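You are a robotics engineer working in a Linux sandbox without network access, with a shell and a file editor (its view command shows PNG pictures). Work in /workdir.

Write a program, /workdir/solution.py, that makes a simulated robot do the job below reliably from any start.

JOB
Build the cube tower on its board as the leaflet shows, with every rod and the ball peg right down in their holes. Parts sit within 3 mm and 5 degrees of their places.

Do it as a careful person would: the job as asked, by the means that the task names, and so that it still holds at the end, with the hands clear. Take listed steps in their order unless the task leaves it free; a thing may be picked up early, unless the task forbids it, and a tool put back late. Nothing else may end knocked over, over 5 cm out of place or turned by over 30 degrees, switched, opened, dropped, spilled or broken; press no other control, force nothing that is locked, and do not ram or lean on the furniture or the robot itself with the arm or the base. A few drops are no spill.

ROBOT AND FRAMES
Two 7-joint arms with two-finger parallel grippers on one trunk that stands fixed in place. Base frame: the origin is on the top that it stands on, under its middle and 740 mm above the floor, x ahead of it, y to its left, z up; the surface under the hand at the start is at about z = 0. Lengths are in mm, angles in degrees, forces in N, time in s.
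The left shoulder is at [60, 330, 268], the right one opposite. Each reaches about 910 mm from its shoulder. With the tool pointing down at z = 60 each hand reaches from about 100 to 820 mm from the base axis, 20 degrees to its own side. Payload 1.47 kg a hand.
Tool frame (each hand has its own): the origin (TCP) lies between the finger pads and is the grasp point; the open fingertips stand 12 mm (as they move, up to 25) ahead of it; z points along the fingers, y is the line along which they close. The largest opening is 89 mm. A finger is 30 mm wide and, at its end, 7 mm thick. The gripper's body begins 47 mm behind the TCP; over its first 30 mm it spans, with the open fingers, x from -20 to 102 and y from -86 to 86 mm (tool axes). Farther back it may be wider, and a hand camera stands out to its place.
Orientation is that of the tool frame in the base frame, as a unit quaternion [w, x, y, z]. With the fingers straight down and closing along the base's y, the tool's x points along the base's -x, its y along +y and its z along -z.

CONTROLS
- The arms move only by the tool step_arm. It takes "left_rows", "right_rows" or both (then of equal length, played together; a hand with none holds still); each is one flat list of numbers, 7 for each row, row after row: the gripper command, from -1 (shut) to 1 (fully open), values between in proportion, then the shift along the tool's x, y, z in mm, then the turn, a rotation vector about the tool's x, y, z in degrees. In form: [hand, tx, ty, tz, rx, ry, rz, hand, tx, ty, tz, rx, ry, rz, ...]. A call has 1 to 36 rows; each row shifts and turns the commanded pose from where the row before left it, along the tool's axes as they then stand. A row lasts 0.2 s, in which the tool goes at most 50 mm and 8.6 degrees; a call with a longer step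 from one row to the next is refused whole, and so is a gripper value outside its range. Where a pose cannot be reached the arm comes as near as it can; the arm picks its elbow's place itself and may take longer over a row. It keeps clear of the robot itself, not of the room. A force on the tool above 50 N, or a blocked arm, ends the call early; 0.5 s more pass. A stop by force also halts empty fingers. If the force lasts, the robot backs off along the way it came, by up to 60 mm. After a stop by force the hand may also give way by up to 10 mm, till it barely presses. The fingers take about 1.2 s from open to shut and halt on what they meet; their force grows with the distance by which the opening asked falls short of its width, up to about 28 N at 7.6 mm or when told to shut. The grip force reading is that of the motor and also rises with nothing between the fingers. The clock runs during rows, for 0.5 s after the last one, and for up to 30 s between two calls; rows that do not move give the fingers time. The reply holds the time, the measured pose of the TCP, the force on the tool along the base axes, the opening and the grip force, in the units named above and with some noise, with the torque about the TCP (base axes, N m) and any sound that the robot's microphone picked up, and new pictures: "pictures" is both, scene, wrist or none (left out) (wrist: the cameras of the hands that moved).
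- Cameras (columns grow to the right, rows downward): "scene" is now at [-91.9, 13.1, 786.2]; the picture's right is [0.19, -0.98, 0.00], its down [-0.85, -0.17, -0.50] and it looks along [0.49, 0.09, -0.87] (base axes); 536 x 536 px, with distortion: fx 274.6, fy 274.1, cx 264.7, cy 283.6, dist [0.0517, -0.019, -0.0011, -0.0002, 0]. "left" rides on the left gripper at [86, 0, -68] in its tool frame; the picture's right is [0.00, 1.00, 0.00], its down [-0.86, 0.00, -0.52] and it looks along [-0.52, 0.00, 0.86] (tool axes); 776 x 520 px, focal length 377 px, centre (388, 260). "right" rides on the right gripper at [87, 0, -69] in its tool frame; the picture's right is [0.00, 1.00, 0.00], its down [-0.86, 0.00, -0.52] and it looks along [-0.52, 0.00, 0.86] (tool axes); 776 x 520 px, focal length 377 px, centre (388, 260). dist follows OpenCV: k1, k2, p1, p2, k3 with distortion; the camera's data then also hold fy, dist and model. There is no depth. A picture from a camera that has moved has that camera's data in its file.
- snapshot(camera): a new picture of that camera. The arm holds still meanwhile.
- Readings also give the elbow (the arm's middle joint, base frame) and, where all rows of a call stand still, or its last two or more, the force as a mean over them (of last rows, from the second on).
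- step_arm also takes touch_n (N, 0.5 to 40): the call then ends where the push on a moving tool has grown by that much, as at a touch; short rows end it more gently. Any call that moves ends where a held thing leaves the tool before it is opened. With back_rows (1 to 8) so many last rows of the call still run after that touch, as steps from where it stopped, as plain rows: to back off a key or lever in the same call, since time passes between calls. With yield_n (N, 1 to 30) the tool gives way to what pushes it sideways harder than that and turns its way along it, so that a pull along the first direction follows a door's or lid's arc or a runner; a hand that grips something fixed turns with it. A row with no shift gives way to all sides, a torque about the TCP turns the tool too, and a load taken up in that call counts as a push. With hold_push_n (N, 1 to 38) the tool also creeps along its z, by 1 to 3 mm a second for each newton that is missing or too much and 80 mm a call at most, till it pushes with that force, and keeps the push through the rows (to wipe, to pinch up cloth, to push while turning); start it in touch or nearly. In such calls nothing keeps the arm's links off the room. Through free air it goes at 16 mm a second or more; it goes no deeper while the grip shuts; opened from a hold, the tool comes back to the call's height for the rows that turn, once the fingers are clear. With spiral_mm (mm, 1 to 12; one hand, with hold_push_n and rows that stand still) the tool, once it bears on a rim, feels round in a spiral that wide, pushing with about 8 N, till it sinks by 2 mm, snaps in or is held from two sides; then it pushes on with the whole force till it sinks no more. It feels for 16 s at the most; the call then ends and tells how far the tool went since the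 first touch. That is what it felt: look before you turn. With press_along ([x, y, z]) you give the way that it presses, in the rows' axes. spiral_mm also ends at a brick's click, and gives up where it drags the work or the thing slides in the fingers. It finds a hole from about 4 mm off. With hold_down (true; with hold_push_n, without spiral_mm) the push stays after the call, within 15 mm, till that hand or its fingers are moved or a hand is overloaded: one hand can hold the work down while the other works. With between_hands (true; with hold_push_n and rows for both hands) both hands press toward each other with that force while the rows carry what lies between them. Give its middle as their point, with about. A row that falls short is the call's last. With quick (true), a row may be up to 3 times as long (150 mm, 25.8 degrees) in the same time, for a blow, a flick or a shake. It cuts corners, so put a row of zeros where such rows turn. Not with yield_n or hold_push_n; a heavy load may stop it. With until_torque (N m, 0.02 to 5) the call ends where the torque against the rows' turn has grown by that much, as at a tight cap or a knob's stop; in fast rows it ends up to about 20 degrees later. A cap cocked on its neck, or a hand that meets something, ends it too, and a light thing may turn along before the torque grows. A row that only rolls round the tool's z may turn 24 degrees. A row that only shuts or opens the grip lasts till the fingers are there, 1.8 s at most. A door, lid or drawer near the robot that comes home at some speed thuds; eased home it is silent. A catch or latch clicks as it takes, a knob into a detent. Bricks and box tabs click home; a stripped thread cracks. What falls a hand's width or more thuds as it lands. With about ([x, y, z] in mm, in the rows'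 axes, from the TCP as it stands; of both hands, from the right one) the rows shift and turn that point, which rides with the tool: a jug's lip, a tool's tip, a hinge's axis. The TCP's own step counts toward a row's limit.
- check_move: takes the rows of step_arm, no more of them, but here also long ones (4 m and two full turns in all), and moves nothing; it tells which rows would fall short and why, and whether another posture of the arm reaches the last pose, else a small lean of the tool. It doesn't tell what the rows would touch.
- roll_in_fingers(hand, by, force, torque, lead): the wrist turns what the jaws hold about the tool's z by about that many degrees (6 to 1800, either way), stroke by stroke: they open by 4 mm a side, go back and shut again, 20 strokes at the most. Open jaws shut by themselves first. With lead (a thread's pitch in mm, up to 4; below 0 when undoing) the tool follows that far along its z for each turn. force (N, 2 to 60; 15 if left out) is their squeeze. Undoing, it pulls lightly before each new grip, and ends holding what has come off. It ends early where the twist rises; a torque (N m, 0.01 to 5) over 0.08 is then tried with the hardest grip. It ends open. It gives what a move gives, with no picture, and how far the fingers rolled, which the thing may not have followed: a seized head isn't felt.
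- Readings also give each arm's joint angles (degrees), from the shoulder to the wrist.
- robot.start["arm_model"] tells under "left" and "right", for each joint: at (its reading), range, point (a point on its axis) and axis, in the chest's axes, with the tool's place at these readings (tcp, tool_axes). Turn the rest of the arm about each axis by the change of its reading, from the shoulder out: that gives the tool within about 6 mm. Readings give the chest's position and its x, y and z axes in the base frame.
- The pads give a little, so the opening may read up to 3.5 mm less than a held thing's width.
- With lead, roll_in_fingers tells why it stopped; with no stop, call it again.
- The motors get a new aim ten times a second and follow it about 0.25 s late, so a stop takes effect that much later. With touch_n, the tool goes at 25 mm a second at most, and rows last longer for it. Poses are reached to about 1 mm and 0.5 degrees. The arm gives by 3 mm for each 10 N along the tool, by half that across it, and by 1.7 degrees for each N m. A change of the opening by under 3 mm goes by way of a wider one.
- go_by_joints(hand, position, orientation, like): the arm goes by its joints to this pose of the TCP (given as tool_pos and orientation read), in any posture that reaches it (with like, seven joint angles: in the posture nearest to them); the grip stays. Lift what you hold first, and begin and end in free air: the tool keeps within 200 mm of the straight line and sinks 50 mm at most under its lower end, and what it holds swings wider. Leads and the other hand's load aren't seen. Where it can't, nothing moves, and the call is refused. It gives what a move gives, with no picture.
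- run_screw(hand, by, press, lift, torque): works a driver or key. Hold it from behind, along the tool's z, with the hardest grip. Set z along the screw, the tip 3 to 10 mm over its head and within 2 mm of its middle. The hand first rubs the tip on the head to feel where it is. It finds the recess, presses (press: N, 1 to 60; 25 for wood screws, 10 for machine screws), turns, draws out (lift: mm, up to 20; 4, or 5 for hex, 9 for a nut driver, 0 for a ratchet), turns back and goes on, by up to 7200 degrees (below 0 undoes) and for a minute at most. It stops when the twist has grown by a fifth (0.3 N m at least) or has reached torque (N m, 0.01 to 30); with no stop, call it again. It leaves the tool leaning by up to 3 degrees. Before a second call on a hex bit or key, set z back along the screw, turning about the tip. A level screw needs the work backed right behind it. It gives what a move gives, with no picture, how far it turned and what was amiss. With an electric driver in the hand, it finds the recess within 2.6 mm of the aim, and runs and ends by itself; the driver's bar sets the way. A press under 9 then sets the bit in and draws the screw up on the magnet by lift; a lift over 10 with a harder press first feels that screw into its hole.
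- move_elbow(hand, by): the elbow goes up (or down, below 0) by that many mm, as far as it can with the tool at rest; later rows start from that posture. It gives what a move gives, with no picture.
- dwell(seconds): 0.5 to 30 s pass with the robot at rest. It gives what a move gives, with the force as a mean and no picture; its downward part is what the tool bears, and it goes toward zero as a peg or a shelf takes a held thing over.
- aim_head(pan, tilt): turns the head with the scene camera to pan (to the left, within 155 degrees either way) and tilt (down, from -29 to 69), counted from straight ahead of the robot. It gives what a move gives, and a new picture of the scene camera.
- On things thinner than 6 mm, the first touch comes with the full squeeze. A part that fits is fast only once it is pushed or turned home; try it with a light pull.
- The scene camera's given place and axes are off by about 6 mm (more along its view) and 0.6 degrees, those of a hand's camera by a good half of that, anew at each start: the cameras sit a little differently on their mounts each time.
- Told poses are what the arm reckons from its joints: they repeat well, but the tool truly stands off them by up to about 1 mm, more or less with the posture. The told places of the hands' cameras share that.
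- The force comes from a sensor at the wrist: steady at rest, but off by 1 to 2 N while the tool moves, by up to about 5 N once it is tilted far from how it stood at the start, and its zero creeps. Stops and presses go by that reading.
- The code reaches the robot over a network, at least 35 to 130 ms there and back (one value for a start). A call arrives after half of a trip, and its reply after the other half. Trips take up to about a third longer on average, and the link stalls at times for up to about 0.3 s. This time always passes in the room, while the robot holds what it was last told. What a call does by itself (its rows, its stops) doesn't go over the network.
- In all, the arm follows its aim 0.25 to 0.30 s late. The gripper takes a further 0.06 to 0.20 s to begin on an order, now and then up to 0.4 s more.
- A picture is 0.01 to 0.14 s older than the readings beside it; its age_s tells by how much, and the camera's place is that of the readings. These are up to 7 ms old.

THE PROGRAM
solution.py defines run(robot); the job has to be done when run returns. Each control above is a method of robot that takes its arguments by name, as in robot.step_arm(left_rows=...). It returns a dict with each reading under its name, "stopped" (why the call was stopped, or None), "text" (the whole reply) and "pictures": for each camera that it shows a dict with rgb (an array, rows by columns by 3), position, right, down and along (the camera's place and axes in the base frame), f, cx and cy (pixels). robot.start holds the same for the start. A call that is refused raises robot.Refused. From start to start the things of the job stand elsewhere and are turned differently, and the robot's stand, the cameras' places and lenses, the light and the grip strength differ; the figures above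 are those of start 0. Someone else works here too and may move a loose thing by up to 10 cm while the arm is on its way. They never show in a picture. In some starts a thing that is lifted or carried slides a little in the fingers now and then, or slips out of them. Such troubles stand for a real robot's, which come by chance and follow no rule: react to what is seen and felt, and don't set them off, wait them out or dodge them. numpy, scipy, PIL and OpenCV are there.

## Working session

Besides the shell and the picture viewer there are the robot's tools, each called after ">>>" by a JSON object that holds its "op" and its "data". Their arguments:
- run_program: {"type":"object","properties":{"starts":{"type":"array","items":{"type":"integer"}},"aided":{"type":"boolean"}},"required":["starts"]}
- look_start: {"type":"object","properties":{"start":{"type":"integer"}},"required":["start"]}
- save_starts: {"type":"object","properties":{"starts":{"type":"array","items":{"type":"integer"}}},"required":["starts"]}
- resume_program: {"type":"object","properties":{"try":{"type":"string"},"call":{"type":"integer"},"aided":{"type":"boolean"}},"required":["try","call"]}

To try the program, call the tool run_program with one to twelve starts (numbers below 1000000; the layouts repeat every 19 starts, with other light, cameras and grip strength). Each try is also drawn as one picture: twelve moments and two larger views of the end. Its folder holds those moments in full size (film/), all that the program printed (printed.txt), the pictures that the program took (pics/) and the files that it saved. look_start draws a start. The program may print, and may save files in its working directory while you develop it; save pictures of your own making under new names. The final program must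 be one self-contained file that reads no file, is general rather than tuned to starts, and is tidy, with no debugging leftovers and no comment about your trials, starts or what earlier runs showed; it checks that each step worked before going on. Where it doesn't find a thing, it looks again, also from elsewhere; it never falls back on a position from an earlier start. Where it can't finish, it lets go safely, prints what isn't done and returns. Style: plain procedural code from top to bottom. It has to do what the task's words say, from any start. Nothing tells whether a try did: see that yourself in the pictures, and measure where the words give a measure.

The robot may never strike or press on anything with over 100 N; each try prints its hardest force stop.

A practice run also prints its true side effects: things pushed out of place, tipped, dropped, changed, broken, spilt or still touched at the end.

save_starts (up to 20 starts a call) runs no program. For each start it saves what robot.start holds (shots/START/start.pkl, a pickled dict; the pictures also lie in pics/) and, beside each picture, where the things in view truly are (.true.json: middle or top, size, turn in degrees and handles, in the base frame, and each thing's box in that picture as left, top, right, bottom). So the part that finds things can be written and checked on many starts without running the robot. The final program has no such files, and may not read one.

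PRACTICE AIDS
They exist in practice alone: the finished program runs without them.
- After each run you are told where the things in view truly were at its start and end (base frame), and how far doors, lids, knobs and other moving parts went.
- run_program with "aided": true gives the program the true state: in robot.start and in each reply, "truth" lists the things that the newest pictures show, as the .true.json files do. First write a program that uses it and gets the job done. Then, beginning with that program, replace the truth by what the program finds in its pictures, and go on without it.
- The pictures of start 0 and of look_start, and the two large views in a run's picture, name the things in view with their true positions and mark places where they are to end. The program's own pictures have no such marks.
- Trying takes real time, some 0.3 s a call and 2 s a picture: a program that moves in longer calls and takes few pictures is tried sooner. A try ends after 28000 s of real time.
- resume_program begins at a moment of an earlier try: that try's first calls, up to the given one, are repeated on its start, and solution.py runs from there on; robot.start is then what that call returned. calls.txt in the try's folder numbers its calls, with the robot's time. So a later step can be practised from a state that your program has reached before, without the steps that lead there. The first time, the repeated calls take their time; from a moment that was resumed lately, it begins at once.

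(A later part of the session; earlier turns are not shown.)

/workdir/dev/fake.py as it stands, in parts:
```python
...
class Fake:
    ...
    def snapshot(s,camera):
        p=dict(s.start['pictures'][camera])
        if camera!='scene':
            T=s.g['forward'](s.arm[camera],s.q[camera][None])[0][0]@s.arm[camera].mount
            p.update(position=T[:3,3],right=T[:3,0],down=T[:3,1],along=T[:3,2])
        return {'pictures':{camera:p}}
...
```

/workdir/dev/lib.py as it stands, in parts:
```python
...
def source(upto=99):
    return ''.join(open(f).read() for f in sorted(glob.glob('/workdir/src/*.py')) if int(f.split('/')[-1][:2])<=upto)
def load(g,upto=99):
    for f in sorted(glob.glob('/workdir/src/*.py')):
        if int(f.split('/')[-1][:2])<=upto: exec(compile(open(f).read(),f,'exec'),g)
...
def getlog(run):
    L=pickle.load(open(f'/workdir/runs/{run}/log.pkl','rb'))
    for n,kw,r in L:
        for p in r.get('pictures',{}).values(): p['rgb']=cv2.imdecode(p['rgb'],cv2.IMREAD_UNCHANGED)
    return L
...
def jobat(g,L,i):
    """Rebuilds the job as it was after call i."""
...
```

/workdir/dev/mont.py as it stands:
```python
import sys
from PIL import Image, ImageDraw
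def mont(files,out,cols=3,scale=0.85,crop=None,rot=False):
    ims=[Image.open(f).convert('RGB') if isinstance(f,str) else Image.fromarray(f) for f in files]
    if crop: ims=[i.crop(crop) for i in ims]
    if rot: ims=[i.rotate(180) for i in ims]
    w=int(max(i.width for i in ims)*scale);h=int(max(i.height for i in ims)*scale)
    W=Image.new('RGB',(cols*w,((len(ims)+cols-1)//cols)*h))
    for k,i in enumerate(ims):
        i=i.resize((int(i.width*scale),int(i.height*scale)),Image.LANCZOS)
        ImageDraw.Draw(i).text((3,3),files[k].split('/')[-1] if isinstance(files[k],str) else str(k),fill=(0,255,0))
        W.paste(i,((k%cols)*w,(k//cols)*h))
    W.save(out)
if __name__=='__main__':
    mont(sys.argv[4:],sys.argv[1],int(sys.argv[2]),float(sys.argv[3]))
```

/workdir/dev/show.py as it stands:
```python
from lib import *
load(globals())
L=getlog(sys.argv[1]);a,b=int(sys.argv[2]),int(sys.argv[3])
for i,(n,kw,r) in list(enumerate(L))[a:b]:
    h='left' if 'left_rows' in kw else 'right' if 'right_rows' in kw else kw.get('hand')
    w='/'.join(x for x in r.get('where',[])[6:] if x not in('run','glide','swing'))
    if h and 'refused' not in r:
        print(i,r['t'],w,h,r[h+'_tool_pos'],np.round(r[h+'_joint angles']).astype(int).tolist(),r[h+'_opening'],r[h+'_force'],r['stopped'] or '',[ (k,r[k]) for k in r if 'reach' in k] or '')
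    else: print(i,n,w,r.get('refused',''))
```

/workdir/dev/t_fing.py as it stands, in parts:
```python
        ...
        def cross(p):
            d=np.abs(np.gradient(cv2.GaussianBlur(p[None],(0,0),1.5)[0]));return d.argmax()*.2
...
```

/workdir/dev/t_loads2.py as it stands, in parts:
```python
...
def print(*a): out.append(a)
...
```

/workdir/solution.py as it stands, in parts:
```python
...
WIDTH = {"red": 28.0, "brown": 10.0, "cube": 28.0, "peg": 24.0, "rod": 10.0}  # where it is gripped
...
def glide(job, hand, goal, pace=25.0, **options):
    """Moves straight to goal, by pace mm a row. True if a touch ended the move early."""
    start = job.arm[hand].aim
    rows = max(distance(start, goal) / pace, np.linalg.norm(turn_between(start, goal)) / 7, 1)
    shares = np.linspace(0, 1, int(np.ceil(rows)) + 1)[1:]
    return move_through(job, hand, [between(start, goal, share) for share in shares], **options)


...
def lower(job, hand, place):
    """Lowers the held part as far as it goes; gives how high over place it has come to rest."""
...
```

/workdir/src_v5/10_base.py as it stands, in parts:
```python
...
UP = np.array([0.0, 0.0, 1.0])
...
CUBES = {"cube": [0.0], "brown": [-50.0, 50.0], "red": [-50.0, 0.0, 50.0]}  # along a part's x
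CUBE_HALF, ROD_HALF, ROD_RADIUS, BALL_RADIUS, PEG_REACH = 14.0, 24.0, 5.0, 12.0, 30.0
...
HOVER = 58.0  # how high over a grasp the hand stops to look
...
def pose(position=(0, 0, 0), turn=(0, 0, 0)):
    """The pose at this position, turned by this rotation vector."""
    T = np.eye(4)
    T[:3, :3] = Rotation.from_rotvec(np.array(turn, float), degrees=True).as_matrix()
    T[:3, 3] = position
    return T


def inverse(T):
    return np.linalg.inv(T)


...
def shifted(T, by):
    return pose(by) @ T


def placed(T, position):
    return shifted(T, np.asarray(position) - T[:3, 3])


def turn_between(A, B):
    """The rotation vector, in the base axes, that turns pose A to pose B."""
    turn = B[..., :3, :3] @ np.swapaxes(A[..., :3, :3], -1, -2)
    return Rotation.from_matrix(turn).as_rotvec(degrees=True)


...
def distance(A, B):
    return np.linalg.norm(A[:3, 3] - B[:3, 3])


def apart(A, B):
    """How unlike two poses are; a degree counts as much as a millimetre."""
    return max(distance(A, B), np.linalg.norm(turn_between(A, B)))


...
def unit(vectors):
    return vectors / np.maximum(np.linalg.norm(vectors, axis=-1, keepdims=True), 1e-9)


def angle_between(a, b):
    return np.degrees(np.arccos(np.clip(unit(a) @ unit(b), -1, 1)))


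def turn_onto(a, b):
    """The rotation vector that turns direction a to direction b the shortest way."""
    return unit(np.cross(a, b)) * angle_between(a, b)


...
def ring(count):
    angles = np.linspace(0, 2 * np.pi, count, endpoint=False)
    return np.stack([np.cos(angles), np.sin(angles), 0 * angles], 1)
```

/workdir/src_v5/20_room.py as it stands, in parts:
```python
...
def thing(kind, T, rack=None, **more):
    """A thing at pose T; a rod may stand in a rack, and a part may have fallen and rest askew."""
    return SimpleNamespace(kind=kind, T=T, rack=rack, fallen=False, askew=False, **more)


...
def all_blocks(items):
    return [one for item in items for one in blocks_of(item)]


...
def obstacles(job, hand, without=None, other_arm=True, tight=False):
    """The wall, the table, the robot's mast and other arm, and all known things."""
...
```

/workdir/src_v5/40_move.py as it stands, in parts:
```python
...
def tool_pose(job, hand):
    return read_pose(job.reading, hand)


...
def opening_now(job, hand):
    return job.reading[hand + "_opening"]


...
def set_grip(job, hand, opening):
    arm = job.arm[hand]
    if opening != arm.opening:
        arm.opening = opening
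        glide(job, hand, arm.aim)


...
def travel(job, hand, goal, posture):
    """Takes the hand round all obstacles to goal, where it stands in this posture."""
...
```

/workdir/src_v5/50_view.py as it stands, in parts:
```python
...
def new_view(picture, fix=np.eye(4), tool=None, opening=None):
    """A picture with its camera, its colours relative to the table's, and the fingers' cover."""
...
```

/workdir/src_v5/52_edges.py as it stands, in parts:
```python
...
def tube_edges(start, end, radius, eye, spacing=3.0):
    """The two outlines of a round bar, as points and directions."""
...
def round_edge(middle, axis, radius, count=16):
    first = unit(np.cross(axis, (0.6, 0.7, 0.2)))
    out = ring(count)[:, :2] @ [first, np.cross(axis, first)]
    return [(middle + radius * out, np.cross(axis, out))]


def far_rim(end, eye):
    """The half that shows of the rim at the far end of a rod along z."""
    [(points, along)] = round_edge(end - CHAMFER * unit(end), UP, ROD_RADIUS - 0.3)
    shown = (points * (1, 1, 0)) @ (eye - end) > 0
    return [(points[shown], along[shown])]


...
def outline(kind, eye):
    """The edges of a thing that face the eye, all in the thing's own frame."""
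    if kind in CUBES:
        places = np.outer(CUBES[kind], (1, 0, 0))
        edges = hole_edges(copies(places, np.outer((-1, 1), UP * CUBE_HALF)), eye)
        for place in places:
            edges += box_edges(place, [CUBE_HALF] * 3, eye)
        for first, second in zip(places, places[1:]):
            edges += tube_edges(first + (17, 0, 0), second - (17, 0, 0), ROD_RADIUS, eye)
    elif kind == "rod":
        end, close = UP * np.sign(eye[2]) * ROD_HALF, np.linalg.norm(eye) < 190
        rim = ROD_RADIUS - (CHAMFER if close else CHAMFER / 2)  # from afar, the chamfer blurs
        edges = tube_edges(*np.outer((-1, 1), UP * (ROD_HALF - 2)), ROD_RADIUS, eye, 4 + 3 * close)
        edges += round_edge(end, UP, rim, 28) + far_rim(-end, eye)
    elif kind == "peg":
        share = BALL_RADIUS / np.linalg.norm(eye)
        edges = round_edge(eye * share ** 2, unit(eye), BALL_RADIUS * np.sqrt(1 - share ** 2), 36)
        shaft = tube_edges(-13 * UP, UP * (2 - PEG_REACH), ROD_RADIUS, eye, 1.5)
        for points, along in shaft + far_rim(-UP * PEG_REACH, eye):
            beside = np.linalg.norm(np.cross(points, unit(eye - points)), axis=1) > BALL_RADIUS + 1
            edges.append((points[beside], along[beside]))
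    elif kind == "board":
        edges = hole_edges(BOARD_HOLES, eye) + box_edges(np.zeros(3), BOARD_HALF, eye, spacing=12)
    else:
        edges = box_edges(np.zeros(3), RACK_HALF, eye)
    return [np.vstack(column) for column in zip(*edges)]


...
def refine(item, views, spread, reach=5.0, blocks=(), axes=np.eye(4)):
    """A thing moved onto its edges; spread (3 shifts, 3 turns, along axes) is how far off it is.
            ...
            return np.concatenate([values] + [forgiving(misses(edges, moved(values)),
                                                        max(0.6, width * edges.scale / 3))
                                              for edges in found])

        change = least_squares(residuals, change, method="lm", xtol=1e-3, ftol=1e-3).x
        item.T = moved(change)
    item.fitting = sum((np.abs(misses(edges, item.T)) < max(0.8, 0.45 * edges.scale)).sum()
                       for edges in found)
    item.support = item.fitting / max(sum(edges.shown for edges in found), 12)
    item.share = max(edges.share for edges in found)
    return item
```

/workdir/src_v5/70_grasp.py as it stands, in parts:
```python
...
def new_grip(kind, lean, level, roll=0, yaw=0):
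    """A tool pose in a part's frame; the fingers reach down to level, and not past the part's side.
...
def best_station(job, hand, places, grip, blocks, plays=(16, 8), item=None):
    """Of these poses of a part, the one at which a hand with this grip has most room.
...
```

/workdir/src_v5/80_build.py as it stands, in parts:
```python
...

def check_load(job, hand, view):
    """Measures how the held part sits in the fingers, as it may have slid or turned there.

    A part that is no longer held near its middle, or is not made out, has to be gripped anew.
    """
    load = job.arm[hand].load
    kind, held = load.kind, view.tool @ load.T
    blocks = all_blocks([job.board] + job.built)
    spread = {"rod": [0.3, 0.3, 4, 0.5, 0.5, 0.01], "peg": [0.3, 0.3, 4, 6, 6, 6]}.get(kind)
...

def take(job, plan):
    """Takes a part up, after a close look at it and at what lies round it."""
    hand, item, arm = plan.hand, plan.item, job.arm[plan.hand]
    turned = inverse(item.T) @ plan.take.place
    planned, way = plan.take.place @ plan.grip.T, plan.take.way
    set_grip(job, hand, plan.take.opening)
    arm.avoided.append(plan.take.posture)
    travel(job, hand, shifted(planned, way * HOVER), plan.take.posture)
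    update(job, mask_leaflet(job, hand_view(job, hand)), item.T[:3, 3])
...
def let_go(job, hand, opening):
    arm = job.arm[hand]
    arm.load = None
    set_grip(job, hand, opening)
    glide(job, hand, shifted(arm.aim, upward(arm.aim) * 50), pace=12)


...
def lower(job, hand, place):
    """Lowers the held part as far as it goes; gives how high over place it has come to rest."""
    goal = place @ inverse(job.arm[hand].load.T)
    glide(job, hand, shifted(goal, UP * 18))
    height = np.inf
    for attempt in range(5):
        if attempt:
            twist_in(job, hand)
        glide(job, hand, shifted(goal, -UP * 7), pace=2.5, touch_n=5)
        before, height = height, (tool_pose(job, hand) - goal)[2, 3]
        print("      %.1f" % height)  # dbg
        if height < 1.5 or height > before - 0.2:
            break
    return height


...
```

```bash
cd /workdir/dev; python3 - <<'E'
p='/workdir/src/52_edges.py';s=open(p).read()
old=s[s.index('    elif kind == "peg":\n        share'):s.index('    elif kind == "board":')]
new='''    elif kind in ("peg", "shaft"):
        share = BALL_RADIUS / np.linalg.norm(eye)
        ball = round_edge(eye * share ** 2, unit(eye), BALL_RADIUS * np.sqrt(1 - share ** 2), 36)
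        shaft = tube_edges(-13 * UP, UP * (2 - PEG_REACH), ROD_RADIUS, eye, 1.5)
        edges = ball if kind == "peg" else []
        for points, along in shaft + far_rim(-UP * PEG_REACH, eye):
            beside = np.linalg.norm(np.cross(points, unit(eye - points)), axis=1) > BALL_RADIUS + 1
            edges.append((points[beside], along[beside]))
'''
s=s.replace(old,new)
s=s.replace('''    item.support = item.fitting / max(sum(edges.shown for edges in found), 12)
''','''    item.shown = sum(edges.shown for edges in found)
    item.support = item.fitting / max(item.shown, 12)
''')
open(p,'w').write(s)
E
cat > t_peg3.py <<'E'
from lib import *
load(globals())
import time
from multiprocessing import Pool
D=pickle.load(open('pegs.pkl','rb'))
def one(k):
    cv2.setNumThreads(1)
    o=D[k];t=time.time()
    v=new_view(o['pic'],o['fix'],o['tool'],o['opening'])
    blocks=all_blocks([thing(*b) for b in o['built']]+[thing(*b) for b in o['things'] if b[0]=='board'])
    held=o['tool']@o['load'];sp=[0.3,0.3,4,6,6,6]
    fits=[refine(thing('peg',shifted(held,UP*by)),[v],sp,4,blocks) for by in (0,-5,-10,5,10)]
    f0=max(fits,key=lambda f:f.fitting*f.support)
    base=placed(held,f0.T[:3,3])
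    R=lambda T:refine(thing('shaft',T),[v],[.01,.01,.01,4,4,.01],2.5,blocks)
    null=R(base)
    fits=[null]+[R(base@pose(turn=by*axis)) for by in (8,16,24,32,40) for axis in ring(by*3//4)]
    fits.sort(key=lambda f:-f.fitting*f.support)
    best=fits[0];sec=next((f for f in fits if angle_between(f.T[:3,2],best.T[:3,2])>8),best)
    d=lambda f:'%s %2d/%2d'%(np.array2string(turn_between(np.eye(4),inverse(held)@f.T)[:2],formatter={'all':lambda x:'%5.1f'%x}),f.fitting,f.shown)
    return '%3d %s %-3s %4.1f N%s B%s 2%s'%(k,o['run'][1:3]+'/'+o['run'][9:],o['where'][:3],(base-held)[2,3],d(null),d(best),d(sec))
ks=[k for k,o in enumerate(D) if o['where'] in sys.argv[1:]]
with Pool(2) as p: print('\n'.join(p.map(one,ks)))
E
time OMP_NUM_THREADS=1 OPENBLAS_NUM_THREADS=1 python3 t_peg3.py put_in take sits_right | sort -k3,3 -s
```

```text
  0 13/48 put  3.9 N[  0.0  -0.0]  0/ 0 B[ 16.3  31.4] 11/24 2[  7.6  42.8]  9/26
  1 14/114 put  0.0 N[ -0.8  -0.7] 21/22 B[ -0.8  -0.7] 21/22 2[ -0.8  -9.8] 17/26
  2 14/115 put  0.8 N[ -3.7   1.3]  6/20 B[ 10.4   0.2] 22/22 2[ 11.8  -7.9] 14/24
  3 14/116 put -0.8 N[ -1.0   0.4] 20/20 B[ -1.0   0.4] 20/20 2[ -1.3 -10.4] 16/26
  4 14/117 put -0.7 N[ -0.5   0.1] 20/20 B[ -0.5   0.1] 20/20 2[ -0.1  -8.4] 16/24
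  5 14/118 put -0.2 N[  0.0  -0.6] 20/22 B[  0.0  -0.5] 21/22 2[  0.3  -8.9] 18/26
  6 14/119 put -0.2 N[  0.3  -0.8] 23/26 B[  0.3  -0.8] 23/26 2[ 36.1   2.9] 12/15
  7 14/120 put  0.1 N[  0.3  -0.7] 21/26 B[  0.3  -0.7] 21/26 2[-21.9  -3.4] 14/23
  8 14/121 put -0.9 N[ -1.6  -0.3] 22/22 B[ -1.6  -0.3] 22/22 2[ -1.6 -11.0] 19/26
  9 14/122 put  0.1 N[  0.5   0.3] 19/20 B[  0.5   0.3] 19/20 2[ 25.6  -7.2] 11/16
 10 14/123 put -0.7 N[  0.1  -0.4] 21/22 B[  0.1  -0.4] 21/22 2[ -0.1 -12.1] 19/26
 12 15/124 put -0.8 N[  0.1  -0.9] 21/22 B[  0.1  -0.9] 21/22 2[ -0.2 -12.9] 17/26
 15 15/125 put  0.6 N[  0.6   0.2] 21/22 B[  0.6   0.2] 21/22 2[ -0.1  -8.1] 15/24
 17 15/125 put  0.5 N[ -2.6   3.4] 17/26 B[ -1.8  14.1] 21/22 2[ -2.7   2.7] 18/26
 19 15/125 put  0.5 N[ -1.0  -1.8]  9/28 B[  0.9  15.9] 22/22 2[  0.5 -22.4] 17/30
 21 15/125 put -0.6 N[ -2.2   5.4] 15/24 B[ -1.6  13.3] 22/22 2[ -2.3   4.8] 19/26
 23 15/125 put -0.1 N[ -2.4   2.2] 16/26 B[ -1.7  12.9] 22/22 2[ -2.4   2.2] 16/26
 26 15/126 put -0.1 N[ -0.1  -0.6] 22/26 B[ -0.1  -0.6] 22/26 2[ -0.2 -20.6] 17/30
 29 15/127 put -0.5 N[  0.0  -0.2] 22/22 B[  0.0  -0.2] 22/22 2[  1.2  -8.4] 17/26
 31 15/127 put -0.1 N[ -0.2   1.1] 16/25 B[ -4.2  15.4] 20/22 2[ -1.1   2.3] 19/28
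 33 15/127 put  0.4 N[ -4.8  -2.0]  4/22 B[ 23.6  -0.6] 22/22 2[ 26.3 -36.2] 13/28
 35 15/127 put  0.4 N[  0.2   2.6] 13/22 B[ -4.2  15.9] 19/21 2[ -1.0   6.2] 13/19
 38 15/127 put  0.0 N[ -0.7   1.2]  7/ 7 B[  3.0  14.3] 14/20 2[-17.7  37.1] 15/26
 39 15/127 put -0.0 N[ -1.1   4.4]  8/22 B[-28.4   7.7] 14/15 2[-31.8  18.0] 13/15
 40 15/127 put -0.6 N[  0.6   1.4]  7/14 B[-11.2  28.1]  9/15 2[  4.4   4.0] 10/21
 41 15/127 put  0.5 N[  0.4   0.8]  7/ 8 B[ -4.9  16.0] 15/22 2[  5.2  39.8] 16/28
 42 15/127 put -0.2 N[ -3.9   2.6]  7/15 B[ 21.3  -5.6] 13/18 2[  5.4 -15.6]  8/ 8
 44 15/128 put -0.2 N[ -0.6  -0.2] 23/26 B[ -0.6  -0.2] 23/26 2[ -0.9 -18.7] 18/30
 46 15/128 put  0.1 N[  2.0  -2.8] 15/28 B[  2.3  14.5] 23/26 2[  1.9  -3.8] 18/30
 49 15/129 put  0.7 N[ -1.8   0.1] 21/22 B[ -1.8   0.1] 21/22 2[-19.3   8.7] 12/19
 52 15/130 put -0.1 N[  0.1   0.2] 22/22 B[  0.1   0.2] 22/22 2[  0.3 -10.2] 18/26
 54 15/130 put  0.6 N[  1.0   7.6] 14/26 B[  1.6  18.7] 22/22 2[-30.2 -10.5] 13/20
 57 15/131 put -0.1 N[  0.1  -0.6] 17/22 B[  0.1  -0.6] 17/22 2[  1.0 -10.9] 17/26
 59 15/131 put  0.4 N[ -2.9   9.3] 16/22 B[ -3.1  12.2] 18/22 2[-35.0  -9.5] 13/18
 61 15/131 put  0.0 N[ -1.8   6.3] 13/24 B[ -2.3  11.9] 17/22 2[ -4.5 -22.6] 17/30
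 64 15/132 put  0.7 N[  1.4   0.5] 20/26 B[  1.4   0.5] 20/26 2[  2.2  14.8] 12/20
 67 17/57 put  0.1 N[ -1.3  -0.9] 20/22 B[ -1.3  -0.9] 20/22 2[ 20.2 -25.6] 17/26
 71 17/57 put -0.7 N[ -1.3  -1.3] 20/22 B[ -1.3  -1.2] 21/22 2[ -1.6 -10.1] 16/26
 74 17/63 put  1.0 N[ -0.6  -0.0] 26/26 B[ -0.6  -0.0] 26/26 2[ -0.8  -9.8] 17/28
 78 17/63 put -0.1 N[ -0.5  -0.4] 24/26 B[ -0.5  -0.4] 24/26 2[-25.5 -20.7] 17/23
 81 18/133 put  0.1 N[  0.5   0.1] 20/20 B[  0.5   0.1] 20/20 2[  0.7  -9.9] 18/26
 84 18/134 put  0.3 N[ -0.3  -0.2] 22/22 B[ -0.3  -0.2] 22/22 2[ -0.1 -11.3] 18/26
 87 18/135 put  0.6 N[  0.1  -0.1] 22/22 B[  0.1  -0.1] 22/22 2[  0.3  -8.4] 21/26
 90 18/136 put  0.5 N[  0.7  -0.3] 20/20 B[  0.7  -0.3] 20/20 2[  0.4 -10.4] 18/26
 93 18/137 put  0.4 N[ -0.1   0.1] 22/22 B[ -0.1   0.1] 22/22 2[ -0.4  -9.9] 19/26
 96 18/138 put -0.2 N[  0.2  -0.8] 22/26 B[  0.2  -0.8] 22/26 2[  1.4 -19.7] 17/30
 99 18/139 put  0.0 N[ -0.7  -0.4] 19/26 B[ -0.7  -0.3] 20/26 2[ -0.7 -20.5] 16/30
102 18/140 put  1.4 N[  3.5  -0.4]  7/22 B[ -8.8   0.6] 22/22 2[-16.2  15.1]  9/14
103 18/140 put  0.3 N[  0.3  -0.4] 22/22 B[  0.3  -0.4] 22/22 2[ -0.3  -8.6] 17/26
106 18/141 put  0.2 N[  0.5   0.4] 26/28 B[  0.5   0.4] 26/28 2[  0.9 -15.9] 23/30
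109 18/142 put -0.1 N[ -0.3  -0.3] 20/20 B[ -0.3  -0.3] 20/20 2[ -0.1  -8.7] 14/24
112 18/143 put -0.8 N[ -0.7  -0.4] 25/26 B[ -0.7  -0.5] 26/26 2[ -0.6  -9.4] 20/28
115 18/144 put  0.0 N[  0.2  -0.1] 22/22 B[  0.2  -0.1] 22/22 2[  1.9  -9.5] 16/26
118 20/154 put  0.4 N[ -0.1  -0.6] 22/22 B[ -0.1  -0.6] 22/22 2[-17.8   6.6] 14/19
121 20/155 put -0.5 N[  0.3  -0.1] 22/22 B[  0.3  -0.1] 22/22 2[-28.7 -13.1] 13/19
124 19/155 put -4.4 N[  0.4  -1.2]  7/22 B[-25.4  -3.9] 16/17 2[-19.6   8.0] 13/18
 13 15/124 sit  0.3 N[ -0.0   0.0]  0/ 0 B[ 23.9 -27.2]  7/19 2[-30.8 -21.8]  5/16
 16 15/125 sit -0.4 N[  0.1   0.2]  2/ 2 B[ 25.4 -26.4]  7/21 2[ 23.9 -36.1]  8/28
 18 15/125 sit -0.7 N[  0.1  -1.0]  2/ 2 B[ 23.0 -31.9]  9/25 2[ -0.8 -16.6]  6/ 8
 20 15/125 sit  0.4 N[ -0.8   0.3]  2/ 2 B[ 23.1 -30.7]  8/22 2[ 20.3 -15.2]  5/12
 22 15/125 sit  0.0 N[ -0.5   0.4]  2/ 2 B[ 23.0 -31.8]  9/25 2[  0.8 -16.7]  6/ 9
 24 15/125 sit  0.8 N[ -1.6  -0.8]  2/ 2 B[ 23.3 -31.9]  9/23 2[-41.5  -8.2]  5/11
 27 15/126 sit  0.3 N[ -0.2  -0.8]  4/ 4 B[ -2.0 -14.4]  7/ 8 2[ -1.5 -24.1]  6/11
 30 15/127 sit  1.2 N[  1.5   0.4]  1/ 2 B[-13.9 -34.2] 11/28 2[  6.5 -15.6]  7/ 9
 32 15/127 sit  0.1 N[  1.6   0.3]  1/ 1 B[-21.1 -37.3] 13/30 2[-22.0 -22.1] 10/20
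 34 15/127 sit -0.4 N[  3.0   0.7]  1/ 1 B[-23.0 -31.5] 12/22 2[  5.8 -14.2]  7/ 8
 36 15/127 sit  0.5 N[  3.5   0.9]  7/ 7 B[-19.3 -17.2] 15/28 2[-18.6 -33.7] 13/30
 45 15/128 sit  0.1 N[ -0.4  -1.1]  3/ 4 B[ -3.4 -23.3]  7/11 2[ -3.2 -14.0]  6/ 8
 47 15/128 sit  0.2 N[  3.4   0.6]  4/ 5 B[ -2.1 -24.0]  7/15 2[-34.7 -13.5]  7/16
 50 15/129 sit -0.0 N[ -0.0  -0.0]  0/ 0 B[ -3.3 -15.2]  6/ 8 2[ -4.4 -31.2]  6/16
 53 15/130 sit -0.4 N[  0.0  -0.0]  0/ 0 B[ -1.7 -16.7]  6/ 8 2[ 26.9 -28.4]  8/22
 55 15/130 sit -0.4 N[ -0.0  -0.0]  0/ 0 B[ 25.1 -37.6]  7/27 2[-27.8 -25.0]  6/21
 58 15/131 sit -0.2 N[  4.0   0.1]  1/ 1 B[ 28.9 -14.9]  6/11 2[-27.8 -23.3]  7/18
 60 15/131 sit  0.1 N[ -3.1  -0.1]  1/ 2 B[ 25.7 -35.6] 10/25 2[ 27.4 -22.3]  6/17
 62 15/131 sit -0.3 N[  4.2   0.1]  1/ 1 B[-37.9 -16.3]  6/13 2[ -1.1 -17.7]  5/ 8
 65 15/132 sit -0.4 N[  1.4  -0.5]  5/ 6 B[  1.6  -6.6]  7/ 8 2[  1.3 -22.8]  6/12
 72 17/57 sit  0.5 N[ -0.0   0.0]  0/ 0 B[ -1.2 -33.9]  7/22 2[ 26.6 -19.3]  5/13
 79 17/63 sit  0.1 N[ -0.7  -0.7]  3/ 4 B[ -2.5 -14.6]  8/ 8 2[ 24.1  -9.0]  8/13
 82 18/133 sit -0.0 N[ -0.0   0.0]  0/ 0 B[-30.0 -33.3]  6/22 2[-20.1 -27.5]  6/24
 85 18/134 sit -0.6 N[ -0.0   0.0]  0/ 0 B[ -3.5 -41.9] 13/30 2[-24.9  -9.1]  7/ 8
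 88 18/135 sit -0.2 N[  0.0   0.0]  0/ 0 B[ 24.6 -30.8] 12/21 2[-22.5 -13.5]  9/11
 91 18/136 sit  0.3 N[ -0.0   0.0]  0/ 0 B[ 26.5 -36.7]  7/25 2[ -1.2 -20.7]  5/13
 94 18/137 sit -0.2 N[  0.8  -0.5]  1/ 2 B[ 27.5 -22.0]  6/14 2[ -2.2 -16.5]  5/ 8
 97 18/138 sit  0.2 N[  1.5  -1.1]  4/ 5 B[  0.8  -7.7]  6/ 8 2[  1.7 -22.7]  6/12
100 18/139 sit  0.3 N[ -0.8   0.1]  3/ 4 B[  0.6 -17.5]  6/ 7 2[ 27.9 -14.9]  7/17
104 18/140 sit  0.4 N[ -0.8  -1.3]  4/ 4 B[ 19.4 -29.5] 11/23 2[ -5.7 -13.2]  7/10
107 18/141 sit -0.1 N[  0.5   0.3]  5/ 6 B[ 37.2 -17.9] 10/17 2[  0.3  -5.8]  8/ 8
110 18/142 sit  0.1 N[  0.0  -0.0]  0/ 0 B[-27.1 -28.7]  7/22 2[-33.7  -9.9]  5/ 9
113 18/143 sit  0.8 N[  0.6  -1.3]  2/ 5 B[ -2.6 -15.2]  7/ 8 2[  1.1 -23.9]  6/12
116 18/144 sit  0.3 N[ -0.0   0.0]  0/ 0 B[-22.3 -23.3]  8/22 2[-30.5 -14.0]  6/14
119 20/154 sit -0.3 N[ -0.0   0.0]  0/ 0 B[-22.6 -13.0]  8/ 9 2[ 24.2 -28.9]  9/21
122 20/155 sit  0.1 N[  3.5  -0.0]  1/ 1 B[-43.1 -10.6]  6/13 2[ -1.7 -39.9]  6/25
125 19/155 sit -4.5 N[ -0.0   0.0]  0/ 0 B[-38.0 -17.1] 13/17 2[ -9.6 -35.2] 15/28
 11 15/124 tak -0.0 N[  0.3  -0.4] 22/22 B[  0.3  -0.4] 22/22 2[  0.3  -9.8] 13/26
 14 15/125 tak  0.0 N[  0.7  -0.1] 19/22 B[  0.7  -0.1] 19/22 2[ 21.5   5.1] 11/16
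 25 15/126 tak -0.3 N[ -0.3  -0.7] 26/26 B[ -0.3  -0.7] 26/26 2[  0.1 -13.8] 21/28
 28 15/127 tak  0.9 N[  3.0  -0.0]  7/22 B[  9.4   0.0] 22/22 2[ 12.4 -17.5] 13/28
 37 15/127 tak -1.0 N[ -0.5   0.9]  7/ 7 B[-17.3   1.3]  9/12 2[ -0.5   0.9]  7/ 7
 43 15/128 tak -0.5 N[ -0.1  -0.3] 26/26 B[ -0.1  -0.3] 26/26 2[  0.0  -9.0] 16/28
 48 15/129 tak -0.5 N[ -0.9   0.1] 22/22 B[ -0.9   0.1] 22/22 2[ -0.6   8.3] 11/18
 51 15/130 tak -0.1 N[  0.4  -0.0] 22/22 B[  0.4  -0.0] 22/22 2[  0.2  -9.1] 13/26
 56 15/131 tak -0.2 N[  0.4  -0.0] 22/22 B[  0.4  -0.0] 22/22 2[  0.6  -9.4] 14/26
 63 15/132 tak -0.2 N[  1.1   0.0] 25/26 B[  1.1   0.0] 25/26 2[  1.3 -11.3] 15/28
 66 17/57 tak  0.0 N[ -1.2  -0.6] 22/22 B[ -1.2  -0.6] 22/22 2[ -1.3  -9.4] 13/26
 73 17/63 tak -0.5 N[ -0.4  -0.5] 26/26 B[ -0.4  -0.5] 26/26 2[ -0.4 -10.2] 16/28
 80 18/133 tak  0.2 N[  0.5   0.2] 20/20 B[  0.5   0.2] 20/20 2[  1.1  -9.5] 13/26
 83 18/134 tak -0.4 N[ -0.4  -0.1] 22/22 B[ -0.4  -0.1] 22/22 2[ 22.6   5.2]  9/12
 86 18/135 tak -0.6 N[  0.3  -0.1] 22/22 B[  0.3  -0.1] 22/22 2[  0.7 -12.8] 14/26
 89 18/136 tak -1.0 N[  0.7  -0.0] 20/20 B[  0.7  -0.0] 20/20 2[  0.9  -9.7] 14/26
 92 18/137 tak  0.0 N[  0.0   0.1] 22/22 B[  0.0   0.1] 22/22 2[ -0.1  -9.1] 16/26
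 95 18/138 tak -0.3 N[  0.2  -0.2] 26/26 B[  0.2  -0.2] 26/26 2[ -0.1  10.0] 16/22
 98 18/139 tak -0.2 N[ -0.6  -0.3] 26/26 B[ -0.6  -0.3] 26/26 2[ -0.7  -9.2] 16/28
101 18/140 tak  0.3 N[ -0.3   0.4] 22/22 B[ -0.3   0.4] 22/22 2[  0.5 -32.7] 17/30
105 18/141 tak -0.1 N[ -0.2  -0.2] 24/28 B[ -0.2  -0.1] 25/28 2[  0.1  -8.7] 21/30
108 18/142 tak -0.4 N[ -0.2   0.1] 20/20 B[ -0.2   0.1] 20/20 2[ 16.0  -5.1] 14/24
111 18/143 tak  0.2 N[ -0.4   0.3] 26/26 B[ -0.4   0.3] 26/26 2[ -0.4  -8.5] 21/28
114 18/144 tak  0.4 N[ -1.3   1.1]  5/20 B[ 10.6  -0.4] 22/22 2[ 13.2 -15.2] 13/28
117 20/154 tak -1.3 N[  0.3  -0.3] 22/22 B[  0.3  -0.3] 22/22 2[  0.1  -8.5] 14/26
120 20/155 tak -0.4 N[  0.4   0.0] 22/22 B[  0.4   0.0] 22/22 2[  0.5  -9.9] 13/26
123 19/155 tak -1.4 N[ -0.8  -0.8] 22/22 B[ -0.8  -0.8] 22/22 2[ -0.9 -10.8] 14/26
real	1m12.337s
user	2m21.994s
sys	0m0.277s
```

```bash
cd /workdir/dev; python3 - <<'E'
p='/workdir/src/80_build.py';s=open(p).read()
old=s[s.index('def check_load'):s.index('def take(job')]
new='''def turn_to_shaft(T, view, blocks):
    """The pose of a peg whose ball is at T, by its shaft; None if that should show and does not."""
    turns = [0 * UP] + [by * axis for by in range(8, 41, 8) for axis in ring(by * 3 // 4)]
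    fits = [refine(thing("shaft", T @ pose(turn=turn)), [view], [0.01] * 3 + [4, 4, 0.01], 2.5,
                   blocks, T) for turn in turns]
    best = max(fits, key=lambda fit: fit.fitting * fit.support)
    lean = turn_onto(T[:3, 2], best.T[:3, 2])
    print("   shaft", lean.round(1), best.fitting, best.shown, fits[0].fitting, fits[0].shown)  # dbg
    if best.fitting * best.support < 11.5:
        return T if fits[0].shown < 14 else None
    return placed(pose(turn=lean) @ T, T[:3, 3]) if np.linalg.norm(lean) > 2.5 else T


def check_load(job, hand, view):
    """Measures how the held part sits in the fingers, as it may have slid or turned there.

    A part that is no longer held near its middle, or is not made out, has to be gripped anew.
    """
    load = job.arm[hand].load
    kind, held = load.kind, view.tool @ load.T
    blocks = all_blocks([job.board] + job.built)
    spread = {"rod": [0.3, 0.3, 4, 0.5, 0.5, 0.01], "peg": [0.3, 0.3, 4, 6, 6, 6]}.get(kind)

    def fits_from(poses):
        return [refine(thing(kind, T), [view], spread or [2, 0.3, 3, 0.7, 3, 0.5], 4, blocks,
                       np.eye(4) if spread else view.tool) for T in poses]

    fits = fits_from(shifted(held, UP * by) for by in (0, -5, -10, 5, 10))
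    if kind in CUBES and max(fit.support for fit in fits) < 0.75:
        along = np.arange(6, CUBES[kind][-1] + 20, 6)
        fits += fits_from(shifted(held @ pose((x, 0, 0)), UP * by)
                          for x in np.r_[along, -along] for by in (0, -6))
    fit = max(fits, key=lambda fit: fit.fitting * fit.support * (1 - 0.004 * apart(fit.T, held)))
    moved = inverse(held) @ fit.T  # dbg
    print("   load", moved[:3, 3].round(1), turn_between(np.eye(4), moved).round(1), round(fit.support, 2), len(fits))  # dbg
    seen = fit.T if kind in CUBES else placed(held, (*held[:2, 3], fit.T[2, 3]))
    if kind == "peg":
        seen = turn_to_shaft(seen, view, blocks)
    made_out = seen is not None and fit.support > 0.5
    if made_out:
        load.T = inverse(view.tool) @ seen
    if kind != "rod" and (not made_out or distance(seen, held) > 12):
        load.direct = False


'''
s=s.replace(old,new)
s=s.replace('''        if height < 1.5 or height > before - 0.2:
            break
''','''        on_top = job.arm[hand].load.kind == "peg" and height > 7  # a push would tip the cube
        if height < 1.5 or height > before - 0.2 or on_top:
            break
''')
open(p,'w').write(s)
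E
ls; for f in res*.py hook*.py; do echo "== $f"; cat $f; done 2>/dev/null | head -120
```

```text
build.py
cal.pkl
dbg.py
exp1.py
exp2.py
exp3.py
exp4.py
exp5.py
exp6.py
exp7.py
fake.py
fallen.pkl
found.pkl
kin0.py
layouts.pkl
layouts_old.pkl
lib.py
lint.py
loads.pkl
mk_fallen.py
mk_loads.py
mk_pegs.py
mont.py
ortho0.py
pegfits.pkl
pegs.pkl
rec.py
ref.pkl
show.py
solution_019.py
t1.py
t_115.py
t_115b.py
t_144.py
t_155.py
t_30.py
t_33.py
t_47.py
t_52.py
t_54.py
t_cal.py
t_cube.py
t_det.py
t_drop.py
t_fake.py
t_fall.py
t_fall2.py
t_fallplan.py
t_fing.py
t_h.py
t_ins.py
t_insp.py
t_j.py
t_known.py
t_leaf0.py
t_leaf1.py
t_leafrod.py
t_loads.py
t_loads2.py
t_loads3.py
t_loads4.py
t_moved.py
t_occ.py
t_peg2.py
t_peg3.py
t_pegm.py
t_pegs0.py
t_pegs1.py
t_pegs2.py
t_pegs3.py
t_plan.py
t_put.py
t_ref.py
t_ref2.py
t_scene.py
t_servo.py
t_side.py
t_slide.py
t_slip.py
t_stuck.py
t_stuck2.py
t_stuck3.py
t_tow.py
t_v.py
t_wall.py
t_why.py
t_z.py
tidy1.py
== res*.py
== hook*.py
```

```bash
cd /workdir/dev; cat exp7.py; echo; python3 show.py 020_start155 352 372 | cut -c1-200; sed -n 355,372p ../runs/020_start155/calls.txt | tr '\n' '|'
```

```text
# the belief about the tower is shifted on purpose, and the cube is put in turned
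_take=take
def take(job, plan):
    _take(job, plan)
    n=len(job.built);done=job.__dict__.setdefault('done',set())
    if 'rng' not in job.__dict__: job.rng=np.random.default_rng(int(abs(job.board.T[0,3])*100))
    if n in done or n not in (0,2,4,7,10,13,16,17): return
    done.add(n);r=job.rng
    old=job.board.T.copy();d=np.array([r.uniform(-80,30),r.uniform(-40,40),0]);a=r.uniform(-15,15)
    move_tower(job,old,shifted(old@pose(turn=UP*a),d))
    print('shifted',n,d.round(),round(a),'from',old[:2,3].round(1),round(heading(old[:3,0]),1))
_slots=slots_of
def slots_of(job):
    s=_slots(job);s[-2].T=s[-2].T@pose(turn=UP*17);return s
_lc=learn_camera
def learn_camera(job,hand):
    if hand=='right': job.board.T=shifted(job.board.T@pose(turn=UP*12),(-60,40,0))
    _lc(job,hand)

352 518.7 fetch/take/travel/command right [426.0, -399.7, 100.6] [-11, -6, 0, 147, 0, 39, -2] 39.5 [0.1, -0.1, 0.2]  
353 snapshot fetch/take/hand_view 
354 519.8 fetch/take/move_through/command right [426.6, -399.8, 95.9] [-11, -5, 0, 147, 0, 38, -7] 39.2 [-0.1, -0.5, 0.3]  
355 522.8 fetch/take/move_through/command right [426.8, -400.0, 43.1] [-11, 3, 0, 149, 0, 28, -7] 39.2 [0.1, 0.0, 0.4]  
356 524.5 fetch/take/set_grip/move_through/command right [426.8, -399.9, 43.1] [-11, 3, 0, 149, 0, 28, -7] 23.1 [0.0, -0.3, 0.3]  
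357 525.9 fetch/take/move_through/command right [426.3, -399.9, 59.3] [-11, 0, 0, 149, 0, 31, -7] 23.1 [0.0, -0.3, 0.1]  
358 527.3 fetch/take/move_through/command right [427.1, -400.0, 101.5] [-11, -6, 0, 147, 0, 39, -7] 23.1 [0.2, -0.4, 0.1]  
359 snapshot fetch/take/hand_view 
360 530.0 put_in/travel/move_through/command right [426.4, -399.5, 236.8] [-10, -19, 0, 135, 0, 64, -7] 23.1 [0.0, -0.2, 0.2]  
361 532.0 put_in/travel/command right [333.5, -78.9, 297.0] [42, -21, 0, 126, 0, 75, 3] 23.1 [0.2, -0.3, 0.2]  
362 snapshot put_in/hand_view 
363 533.5 put_in/lower/move_through/command right [333.9, -80.3, 287.1] [42, -21, 0, 128, 0, 73, 3] 23.1 [-0.1, -0.3, -0.2]  
364 536.3 put_in/lower/move_through/command right [334.4, -79.4, 267.6] [42, -20, 0, 131, 0, 70, 2] 23.1 [0.0, -0.2, 2.0] stopped in row 11 (right hand): the force on the tool changed by as much as wa
365 snapshot put_in/sits_right/hand_view 
366 538.3 put_in/let_go/set_grip/move_through/command right [334.3, -79.6, 267.3] [42, -20, 0, 131, 0, 70, 2] 39.9 [0.1, -0.2, 0.3]  
367 540.1 put_in/let_go/move_through/command right [334.2, -79.9, 317.2] [41, -21, 1, 123, 0, 78, 2] 39.9 [-0.1, -0.4, 0.1]  
368 snapshot confirm/hand_view 
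369 snapshot cube_is_square/hand_view 
370 541.5 back_off/move_through/command right [334.2, -79.9, 317.0] [42, -21, 1, 123, 0, 78, 2] 39.9 [-0.1, -0.1, 0.3]  
371 544.1 park/go_to_any/travel/command right [349.8, -509.2, 340.1] [-32, -27, 0, 124, 0, 83, -32] 39.9 [0.2, -0.3, 0.2]  
355 522.8 s step_arm|356 524.5 s step_arm|357 525.9 s step_arm|358 527.3 s step_arm|359 527.3 s snapshot|360 530.0 s step_arm|361 532.0 s go_by_joints|362 532.0 s snapshot|363 533.5 s step_arm|364 536.3 s step_arm|365 536.4 s snapshot|366 538.3 s step_arm|367 540.1 s step_arm|368 540.2 s snapshot|369 540.3 s snapshot|370 541.5 s step_arm|371 544.1 s go_by_joints|
```

```bash
cd /workdir/dev; cat > mk_resume.py <<'E'
"""python3 mk_resume.py RUN CALL EXP: solution.py that rebuilds the job at this call, then runs experiment(job)."""
from lib import *
import base64,zlib
load(globals())
L=getlog(sys.argv[1]);i=int(sys.argv[2])
job=jobat(globals(),L,i);job.reading=None
for h,a in job.arm.items():
    a.aim=L[i][2]['job']['aim'][h]
    if a.load: a.load.width=WIDTH[a.load.kind];a.load.direct=True;a.load.taken=a.aim
blob=base64.b64encode(zlib.compress(pickle.dumps(job))).decode()
s=source()+'\nimport base64,zlib,pickle\n'+open(sys.argv[3]).read()+'''
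def run(robot):
    job=pickle.loads(zlib.decompress(base64.b64decode(%r)));job.robot=robot;job.reading=robot.start
    experiment(job)
'''%blob
compile(s,'s','exec');open('/workdir/solution.py','w').write(s)
E
cat > exp8.py <<'E'
def true(job,tag):
    r=job.robot.snapshot(camera='right')
    print(tag,[(t['name'][:9],t['centre']) for t in r['truth'] if t['centre'][2]>160 and t['centre'][0]<400])
def experiment(job):
    hand='right';arm=job.arm[hand];slot=job.slots[0]
    place=placed(arm.aim@arm.load.T,slot.T[:3,3]);top=arm.aim
    true(job,'start')
    for d in ((4,0),(7,0),(11,0),(-11,0),(0,11),(9,-9)):
        h=lower(job,hand,shifted(place,(*d,0)))
        true(job,'down %s %.1f %s'%(d,h,job.reading['right_force']))
        glide(job,hand,shifted(arm.aim,UP*(28-h)),pace=6)
        true(job,'   up')
E
python3 mk_resume.py 020_start155 361 exp8.py
```

```text
(no output)
```

>>> {"op": "resume_program", "data": {"try": "020_start155", "call": 361, "aided": true}}

```text
start 155: the program ran to its end; ended at 572 s after 31 calls; force stops 0; side effects: tw ball is still touched; picture: runs/021_start155/film.png
truly, at the start (base frame, mm): silver rod middle [275.0, 154.0, 32.0], turned -102.0 degrees; silver rod middle [266.0, 111.0, 32.0], turned -102.0 degrees; silver rod middle [257.0, 68.0, 32.0], turned -102.0 degrees; silver rod middle [318.0, 145.0, 32.0], turned -102.0 degrees; brown two-cube link middle [241.0, 311.0, 14.0], turned 42.0 degrees; brown two-cube link middle [424.0, 108.0, 14.0], turned -40.0 degrees; silver rod middle [309.0, 102.0, 32.0], turned -102.0 degrees; silver rod middle [300.0, 59.0, 32.0], turned -102.0 degrees; silver rod middle [257.0, -233.0, 32.0], turned -96.0 degrees; silver rod middle [252.0, -277.0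, 32.0], turned -96.0 degrees; red three-cube link middle [422.0, -296.0, 14.0], turned -74.0 degrees; red three-cube link middle [521.0, -311.0, 14.0], turned -71.0 degrees; silver rod middle [248.0, -320.0, 32.0], turned -96.0 degrees; silver rod middle [301.0, -238.0, 32.0], turned -96.0 degrees; red three-cube link middle [490.0, -48.0, 14.0], turned 83.0 degrees; silver rod middle [296.0, -281.0, 32.0], turned -96.0 degrees
truly, at the end (base frame, mm): silver rod middle [335.0, -130.0, 141.0], turned -120.0 degrees; silver rod middle [385.0, -130.0, 87.0], turned -120.0 degrees; silver rod middle [385.0, -130.0, 33.0], turned -101.0 degrees; silver rod middle [335.0, -30.0, 141.0], turned -121.0 degrees; brown two-cube link middle [285.0, -80.0, 60.0], turned -90.0 degrees; brown two-cube link middle [385.0, -80.0, 60.0], turned -90.0 degrees; silver rod middle [385.0, -30.0, 87.0], turned -101.0 degrees; silver rod middle [385.0, -30.0, 33.0], turned -101.0 degrees; silver rod middle [285.0, -30.0, 33.0], turned -80.0 degrees; silver rod middle [285.0, -30.0, 87.0], turned -81.0 degrees; red three-cube link middle [335.0, -130.0, 114.0], turned 0.0 degrees; red three-cube link middle [335.0, -80.0, 168.0], turned 90.0 degrees; silver rod middle [285.0, -130.0, 33.0], turned -79.0 degrees; red three-cube link middle [335.0, -30.0, 114.0], turned 0.0 degrees; brown cube middle [335.0, -81.0, 222.0], turned -90.0 degrees; yellow ball peg middle [59.0, 88.0, 274.0], turned 48.0 degrees
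start [('red three', [335.0, -80.0, 168.0]), ('silver ro', [336.0, -80.0, 195.0])]
      53.4
down (4, 0) 53.4 [0.0, -0.5, 0.5] [('red three', [335.0, -80.0, 168.0]), ('silver ro', [336.0, -80.0, 195.0])]
   up [('red three', [335.0, -80.0, 168.0]), ('silver ro', [336.0, -80.0, 195.0])]
      53.5
down (7, 0) 53.5 [0.1, 0.0, -0.1] [('red three', [335.0, -80.0, 168.0]), ('silver ro', [336.0, -80.0, 195.0])]
   up [('red three', [335.0, -80.0, 168.0]), ('silver ro', [336.0, -80.0, 195.0])]
      53.0
down (11, 0) 53.0 [-0.2, -0.3, -0.3] [('red three', [335.0, -80.0, 168.0]), ('silver ro', [336.0, -80.0, 195.0])]
   up [('red three', [335.0, -80.0, 168.0]), ('silver ro', [336.0, -80.0, 195.0])]
      53.9
down (-11, 0) 53.9 [0.0, -0.2, 0.1] [('red three', [335.0, -80.0, 168.0]), ('silver ro', [336.0, -80.0, 195.0])]
   up [('red three', [335.0, -80.0, 168.0]), ('silver ro', [336.0, -80.0, 195.0])]
      53.7
down (0, 11) 53.7 [-0.2, -0.3, 0.4] [('red three', [335.0, -80.0, 168.0]), ('silver ro', [336.0, -80.0, 195.0])]
   up [('red three', [335.0, -80.0, 168.0]), ('silver ro', [336.0, -80.0, 195.0])]
      53.6
down (9, -9) 53.6 [-0.2, -0.1, 0.1] [('red three', [335.0, -80.0, 168.0]), ('silver ro', [336.0, -80.0, 195.0])]
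   up [('red three', [335.0, -80.0, 168.0]), ('silver ro', [336.0, -80.0, 195.0])]
```

```bash
cd /workdir/dev; sed -i "/a.aim=L\[i\]/d" mk_resume.py; python3 mk_resume.py 020_start155 361 exp8.py
```

```text
(no output)
```

>>> {"op": "resume_program", "data": {"try": "020_start155", "call": 361, "aided": true}}

```text
start 155: the program ran to its end; ended at 560 s after 31 calls; force stops 0; side effects: tw ball is still touched; picture: runs/022_start155/film.png
truly, at the start (base frame, mm): silver rod middle [275.0, 154.0, 32.0], turned -102.0 degrees; silver rod middle [266.0, 111.0, 32.0], turned -102.0 degrees; silver rod middle [257.0, 68.0, 32.0], turned -102.0 degrees; silver rod middle [318.0, 145.0, 32.0], turned -102.0 degrees; brown two-cube link middle [241.0, 311.0, 14.0], turned 42.0 degrees; brown two-cube link middle [424.0, 108.0, 14.0], turned -40.0 degrees; silver rod middle [309.0, 102.0, 32.0], turned -102.0 degrees; silver rod middle [300.0, 59.0, 32.0], turned -102.0 degrees; silver rod middle [257.0, -233.0, 32.0], turned -96.0 degrees; silver rod middle [252.0, -277.0, 32.0], turned -96.0 degrees; red three-cube link middle [422.0, -296.0, 14.0], turned -74.0 degrees; red three-cube link middle [521.0, -311.0, 14.0], turned -71.0 degrees; silver rod middle [248.0, -320.0, 32.0], turned -96.0 degrees; silver rod middle [301.0, -238.0, 32.0], turned -96.0 degrees; red three-cube link middle [490.0, -48.0, 14.0], turned 83.0 degrees; silver rod middle [296.0, -281.0, 32.0], turned -96.0 degrees
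truly, at the end (base frame, mm): brown two-cube link middle [285.0, -80.0, 60.0], turned -90.0 degrees; brown two-cube link middle [385.0, -80.0, 60.0], turned -90.0 degrees; silver rod middle [285.0, -30.0, 33.0], turned -80.0 degrees; silver rod middle [285.0, -30.0, 87.0], turned -82.0 degrees; red three-cube link middle [335.0, -130.0, 114.0], turned 0.0 degrees; red three-cube link middle [335.0, -80.0, 168.0], turned 90.0 degrees; silver rod middle [335.0, -80.0, 195.0], turned -82.0 degrees; red three-cube link middle [335.0, -30.0, 114.0], turned 0.0 degrees; brown cube middle [336.0, -81.0, 222.0], turned -86.0 degrees; yellow ball peg middle [345.0, -88.0, 273.0], turned 48.0 degrees; tower board middle [335.0, -80.0, 10.0], turned -90.0 degrees; rod rack middle [287.0, 106.0, 10.0], turned -102.0 degrees; rod rack middle [273.0, -279.0, 10.0], turned -96.0 degrees; leaflet middle [671.0, -118.0, 133.0], turned -90.0 degrees
start [('red three', [335.0, -80.0, 168.0]), ('brown cub', [335.0, -81.0, 222.0]), ('yellow ba', [334.0, -79.0, 275.0])]
      9.3
down (4, 0) 9.3 [0.6, -0.3, 1.9] [('red three', [332.0, -81.0, 168.0]), ('silver ro', [332.0, -81.0, 195.0]), ('brown cub', [334.0, -81.0, 222.0]), ('yellow ba', [340.0, -79.0, 255.0])]
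   up [('red three', [335.0, -80.0, 168.0]), ('brown cub', [335.0, -81.0, 222.0]), ('yellow ba', [339.0, -79.0, 274.0])]
      9.4
down (7, 0) 9.4 [0.2, -0.2, 2.4] [('red three', [331.0, -80.0, 168.0]), ('silver ro', [331.0, -80.0, 195.0]), ('brown cub', [334.0, -80.0, 222.0]), ('yellow ba', [343.0, -78.0, 255.0])]
   up [('red three', [335.0, -80.0, 168.0]), ('silver ro', [335.0, -80.0, 195.0]), ('brown cub', [335.0, -81.0, 222.0]), ('yellow ba', [342.0, -79.0, 273.0])]
      9.0
down (11, 0) 9.0 [0.2, 0.0, 1.6] [('red three', [329.0, -81.0, 168.0]), ('silver ro', [330.0, -81.0, 195.0]), ('brown cub', [333.0, -80.0, 222.0]), ('yellow ba', [347.0, -79.0, 255.0])]
   up [('red three', [335.0, -80.0, 168.0]), ('silver ro', [335.0, -80.0, 195.0]), ('brown cub', [335.0, -81.0, 222.0]), ('yellow ba', [346.0, -79.0, 273.0])]
      9.8
down (-11, 0) 9.8 [-0.3, -0.3, 1.9] [('red three', [337.0, -81.0, 168.0]), ('brown cub', [337.0, -80.0, 222.0]), ('yellow ba', [325.0, -79.0, 256.0])]
   up [('red three', [335.0, -80.0, 168.0]), ('brown cub', [335.0, -80.0, 222.0]), ('yellow ba', [324.0, -79.0, 274.0])]
      8.3
down (0, 11) 8.3 [-0.4, 0.4, 2.2] [('red three', [335.0, -87.0, 168.0]), ('silver ro', [335.0, -86.0, 195.0]), ('brown cub', [335.0, -83.0, 222.0]), ('yellow ba', [335.0, -67.0, 254.0])]
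   up [('red three', [335.0, -80.0, 168.0]), ('brown cub', [335.0, -80.0, 222.0]), ('yellow ba', [335.0, -68.0, 273.0])]
      9.0
down (9, -9) 9.0 [0.0, -0.6, 1.9] [('red three', [329.0, -78.0, 168.0]), ('silver ro', [331.0, -78.0, 195.0]), ('brown cub', [334.0, -79.0, 222.0]), ('yellow ba', [345.0, -87.0, 255.0])]
   up [('red three', [335.0, -80.0, 168.0]), ('silver ro', [335.0, -80.0, 195.0]), ('brown cub', [336.0, -81.0, 222.0]), ('yellow ba', [345.0, -88.0, 273.0])]
```

```bash
cd /workdir/dev; cat > exp9.py <<'E'
def true(job,tag):
    r=job.robot.snapshot(camera='right')
    print(tag,[(t['name'][:9],t['centre'],t.get('turn',t.get('yaw'))) for t in r['truth'] if t['centre'][2]>130 and t['centre'][0]<400])
def experiment(job):
    hand='right';job.busy=hand
    for h,a in job.arm.items(): a.aim=tool_pose(job,h);a.load=None;a.opening=opening_now(job,h)
    job.arm['left'].opening=44.
    true(job,'start')
    cube, grip = job.built[-1], new_grip("cube", 0, -4)
    for first in (0,90):
        places = [placed(job.board.T, cube.T[:3, 3]) @ pose(turn=UP * yaw) for yaw in (first, first+180)]
        station = best_station(job, hand, places, grip, obstacles(job, hand, cube), plays=[40])
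        goal = station.place @ grip.T
        set_grip(job, hand, station.opening)
        travel(job, hand, shifted(goal, UP * HOVER), station.posture)
        true(job,'over')
        if not glide(job, hand, goal, pace=5, touch_n=5):
            set_grip(job, hand, grip.width - 2)
        true(job,'shut %s %s'%(job.reading['right_force'],job.reading['right_opening']))
        let_go(job, hand, station.opening)
        true(job,'after')
E
python3 mk_resume.py 020_start155 361 exp9.py
```

```text
(no output)
```

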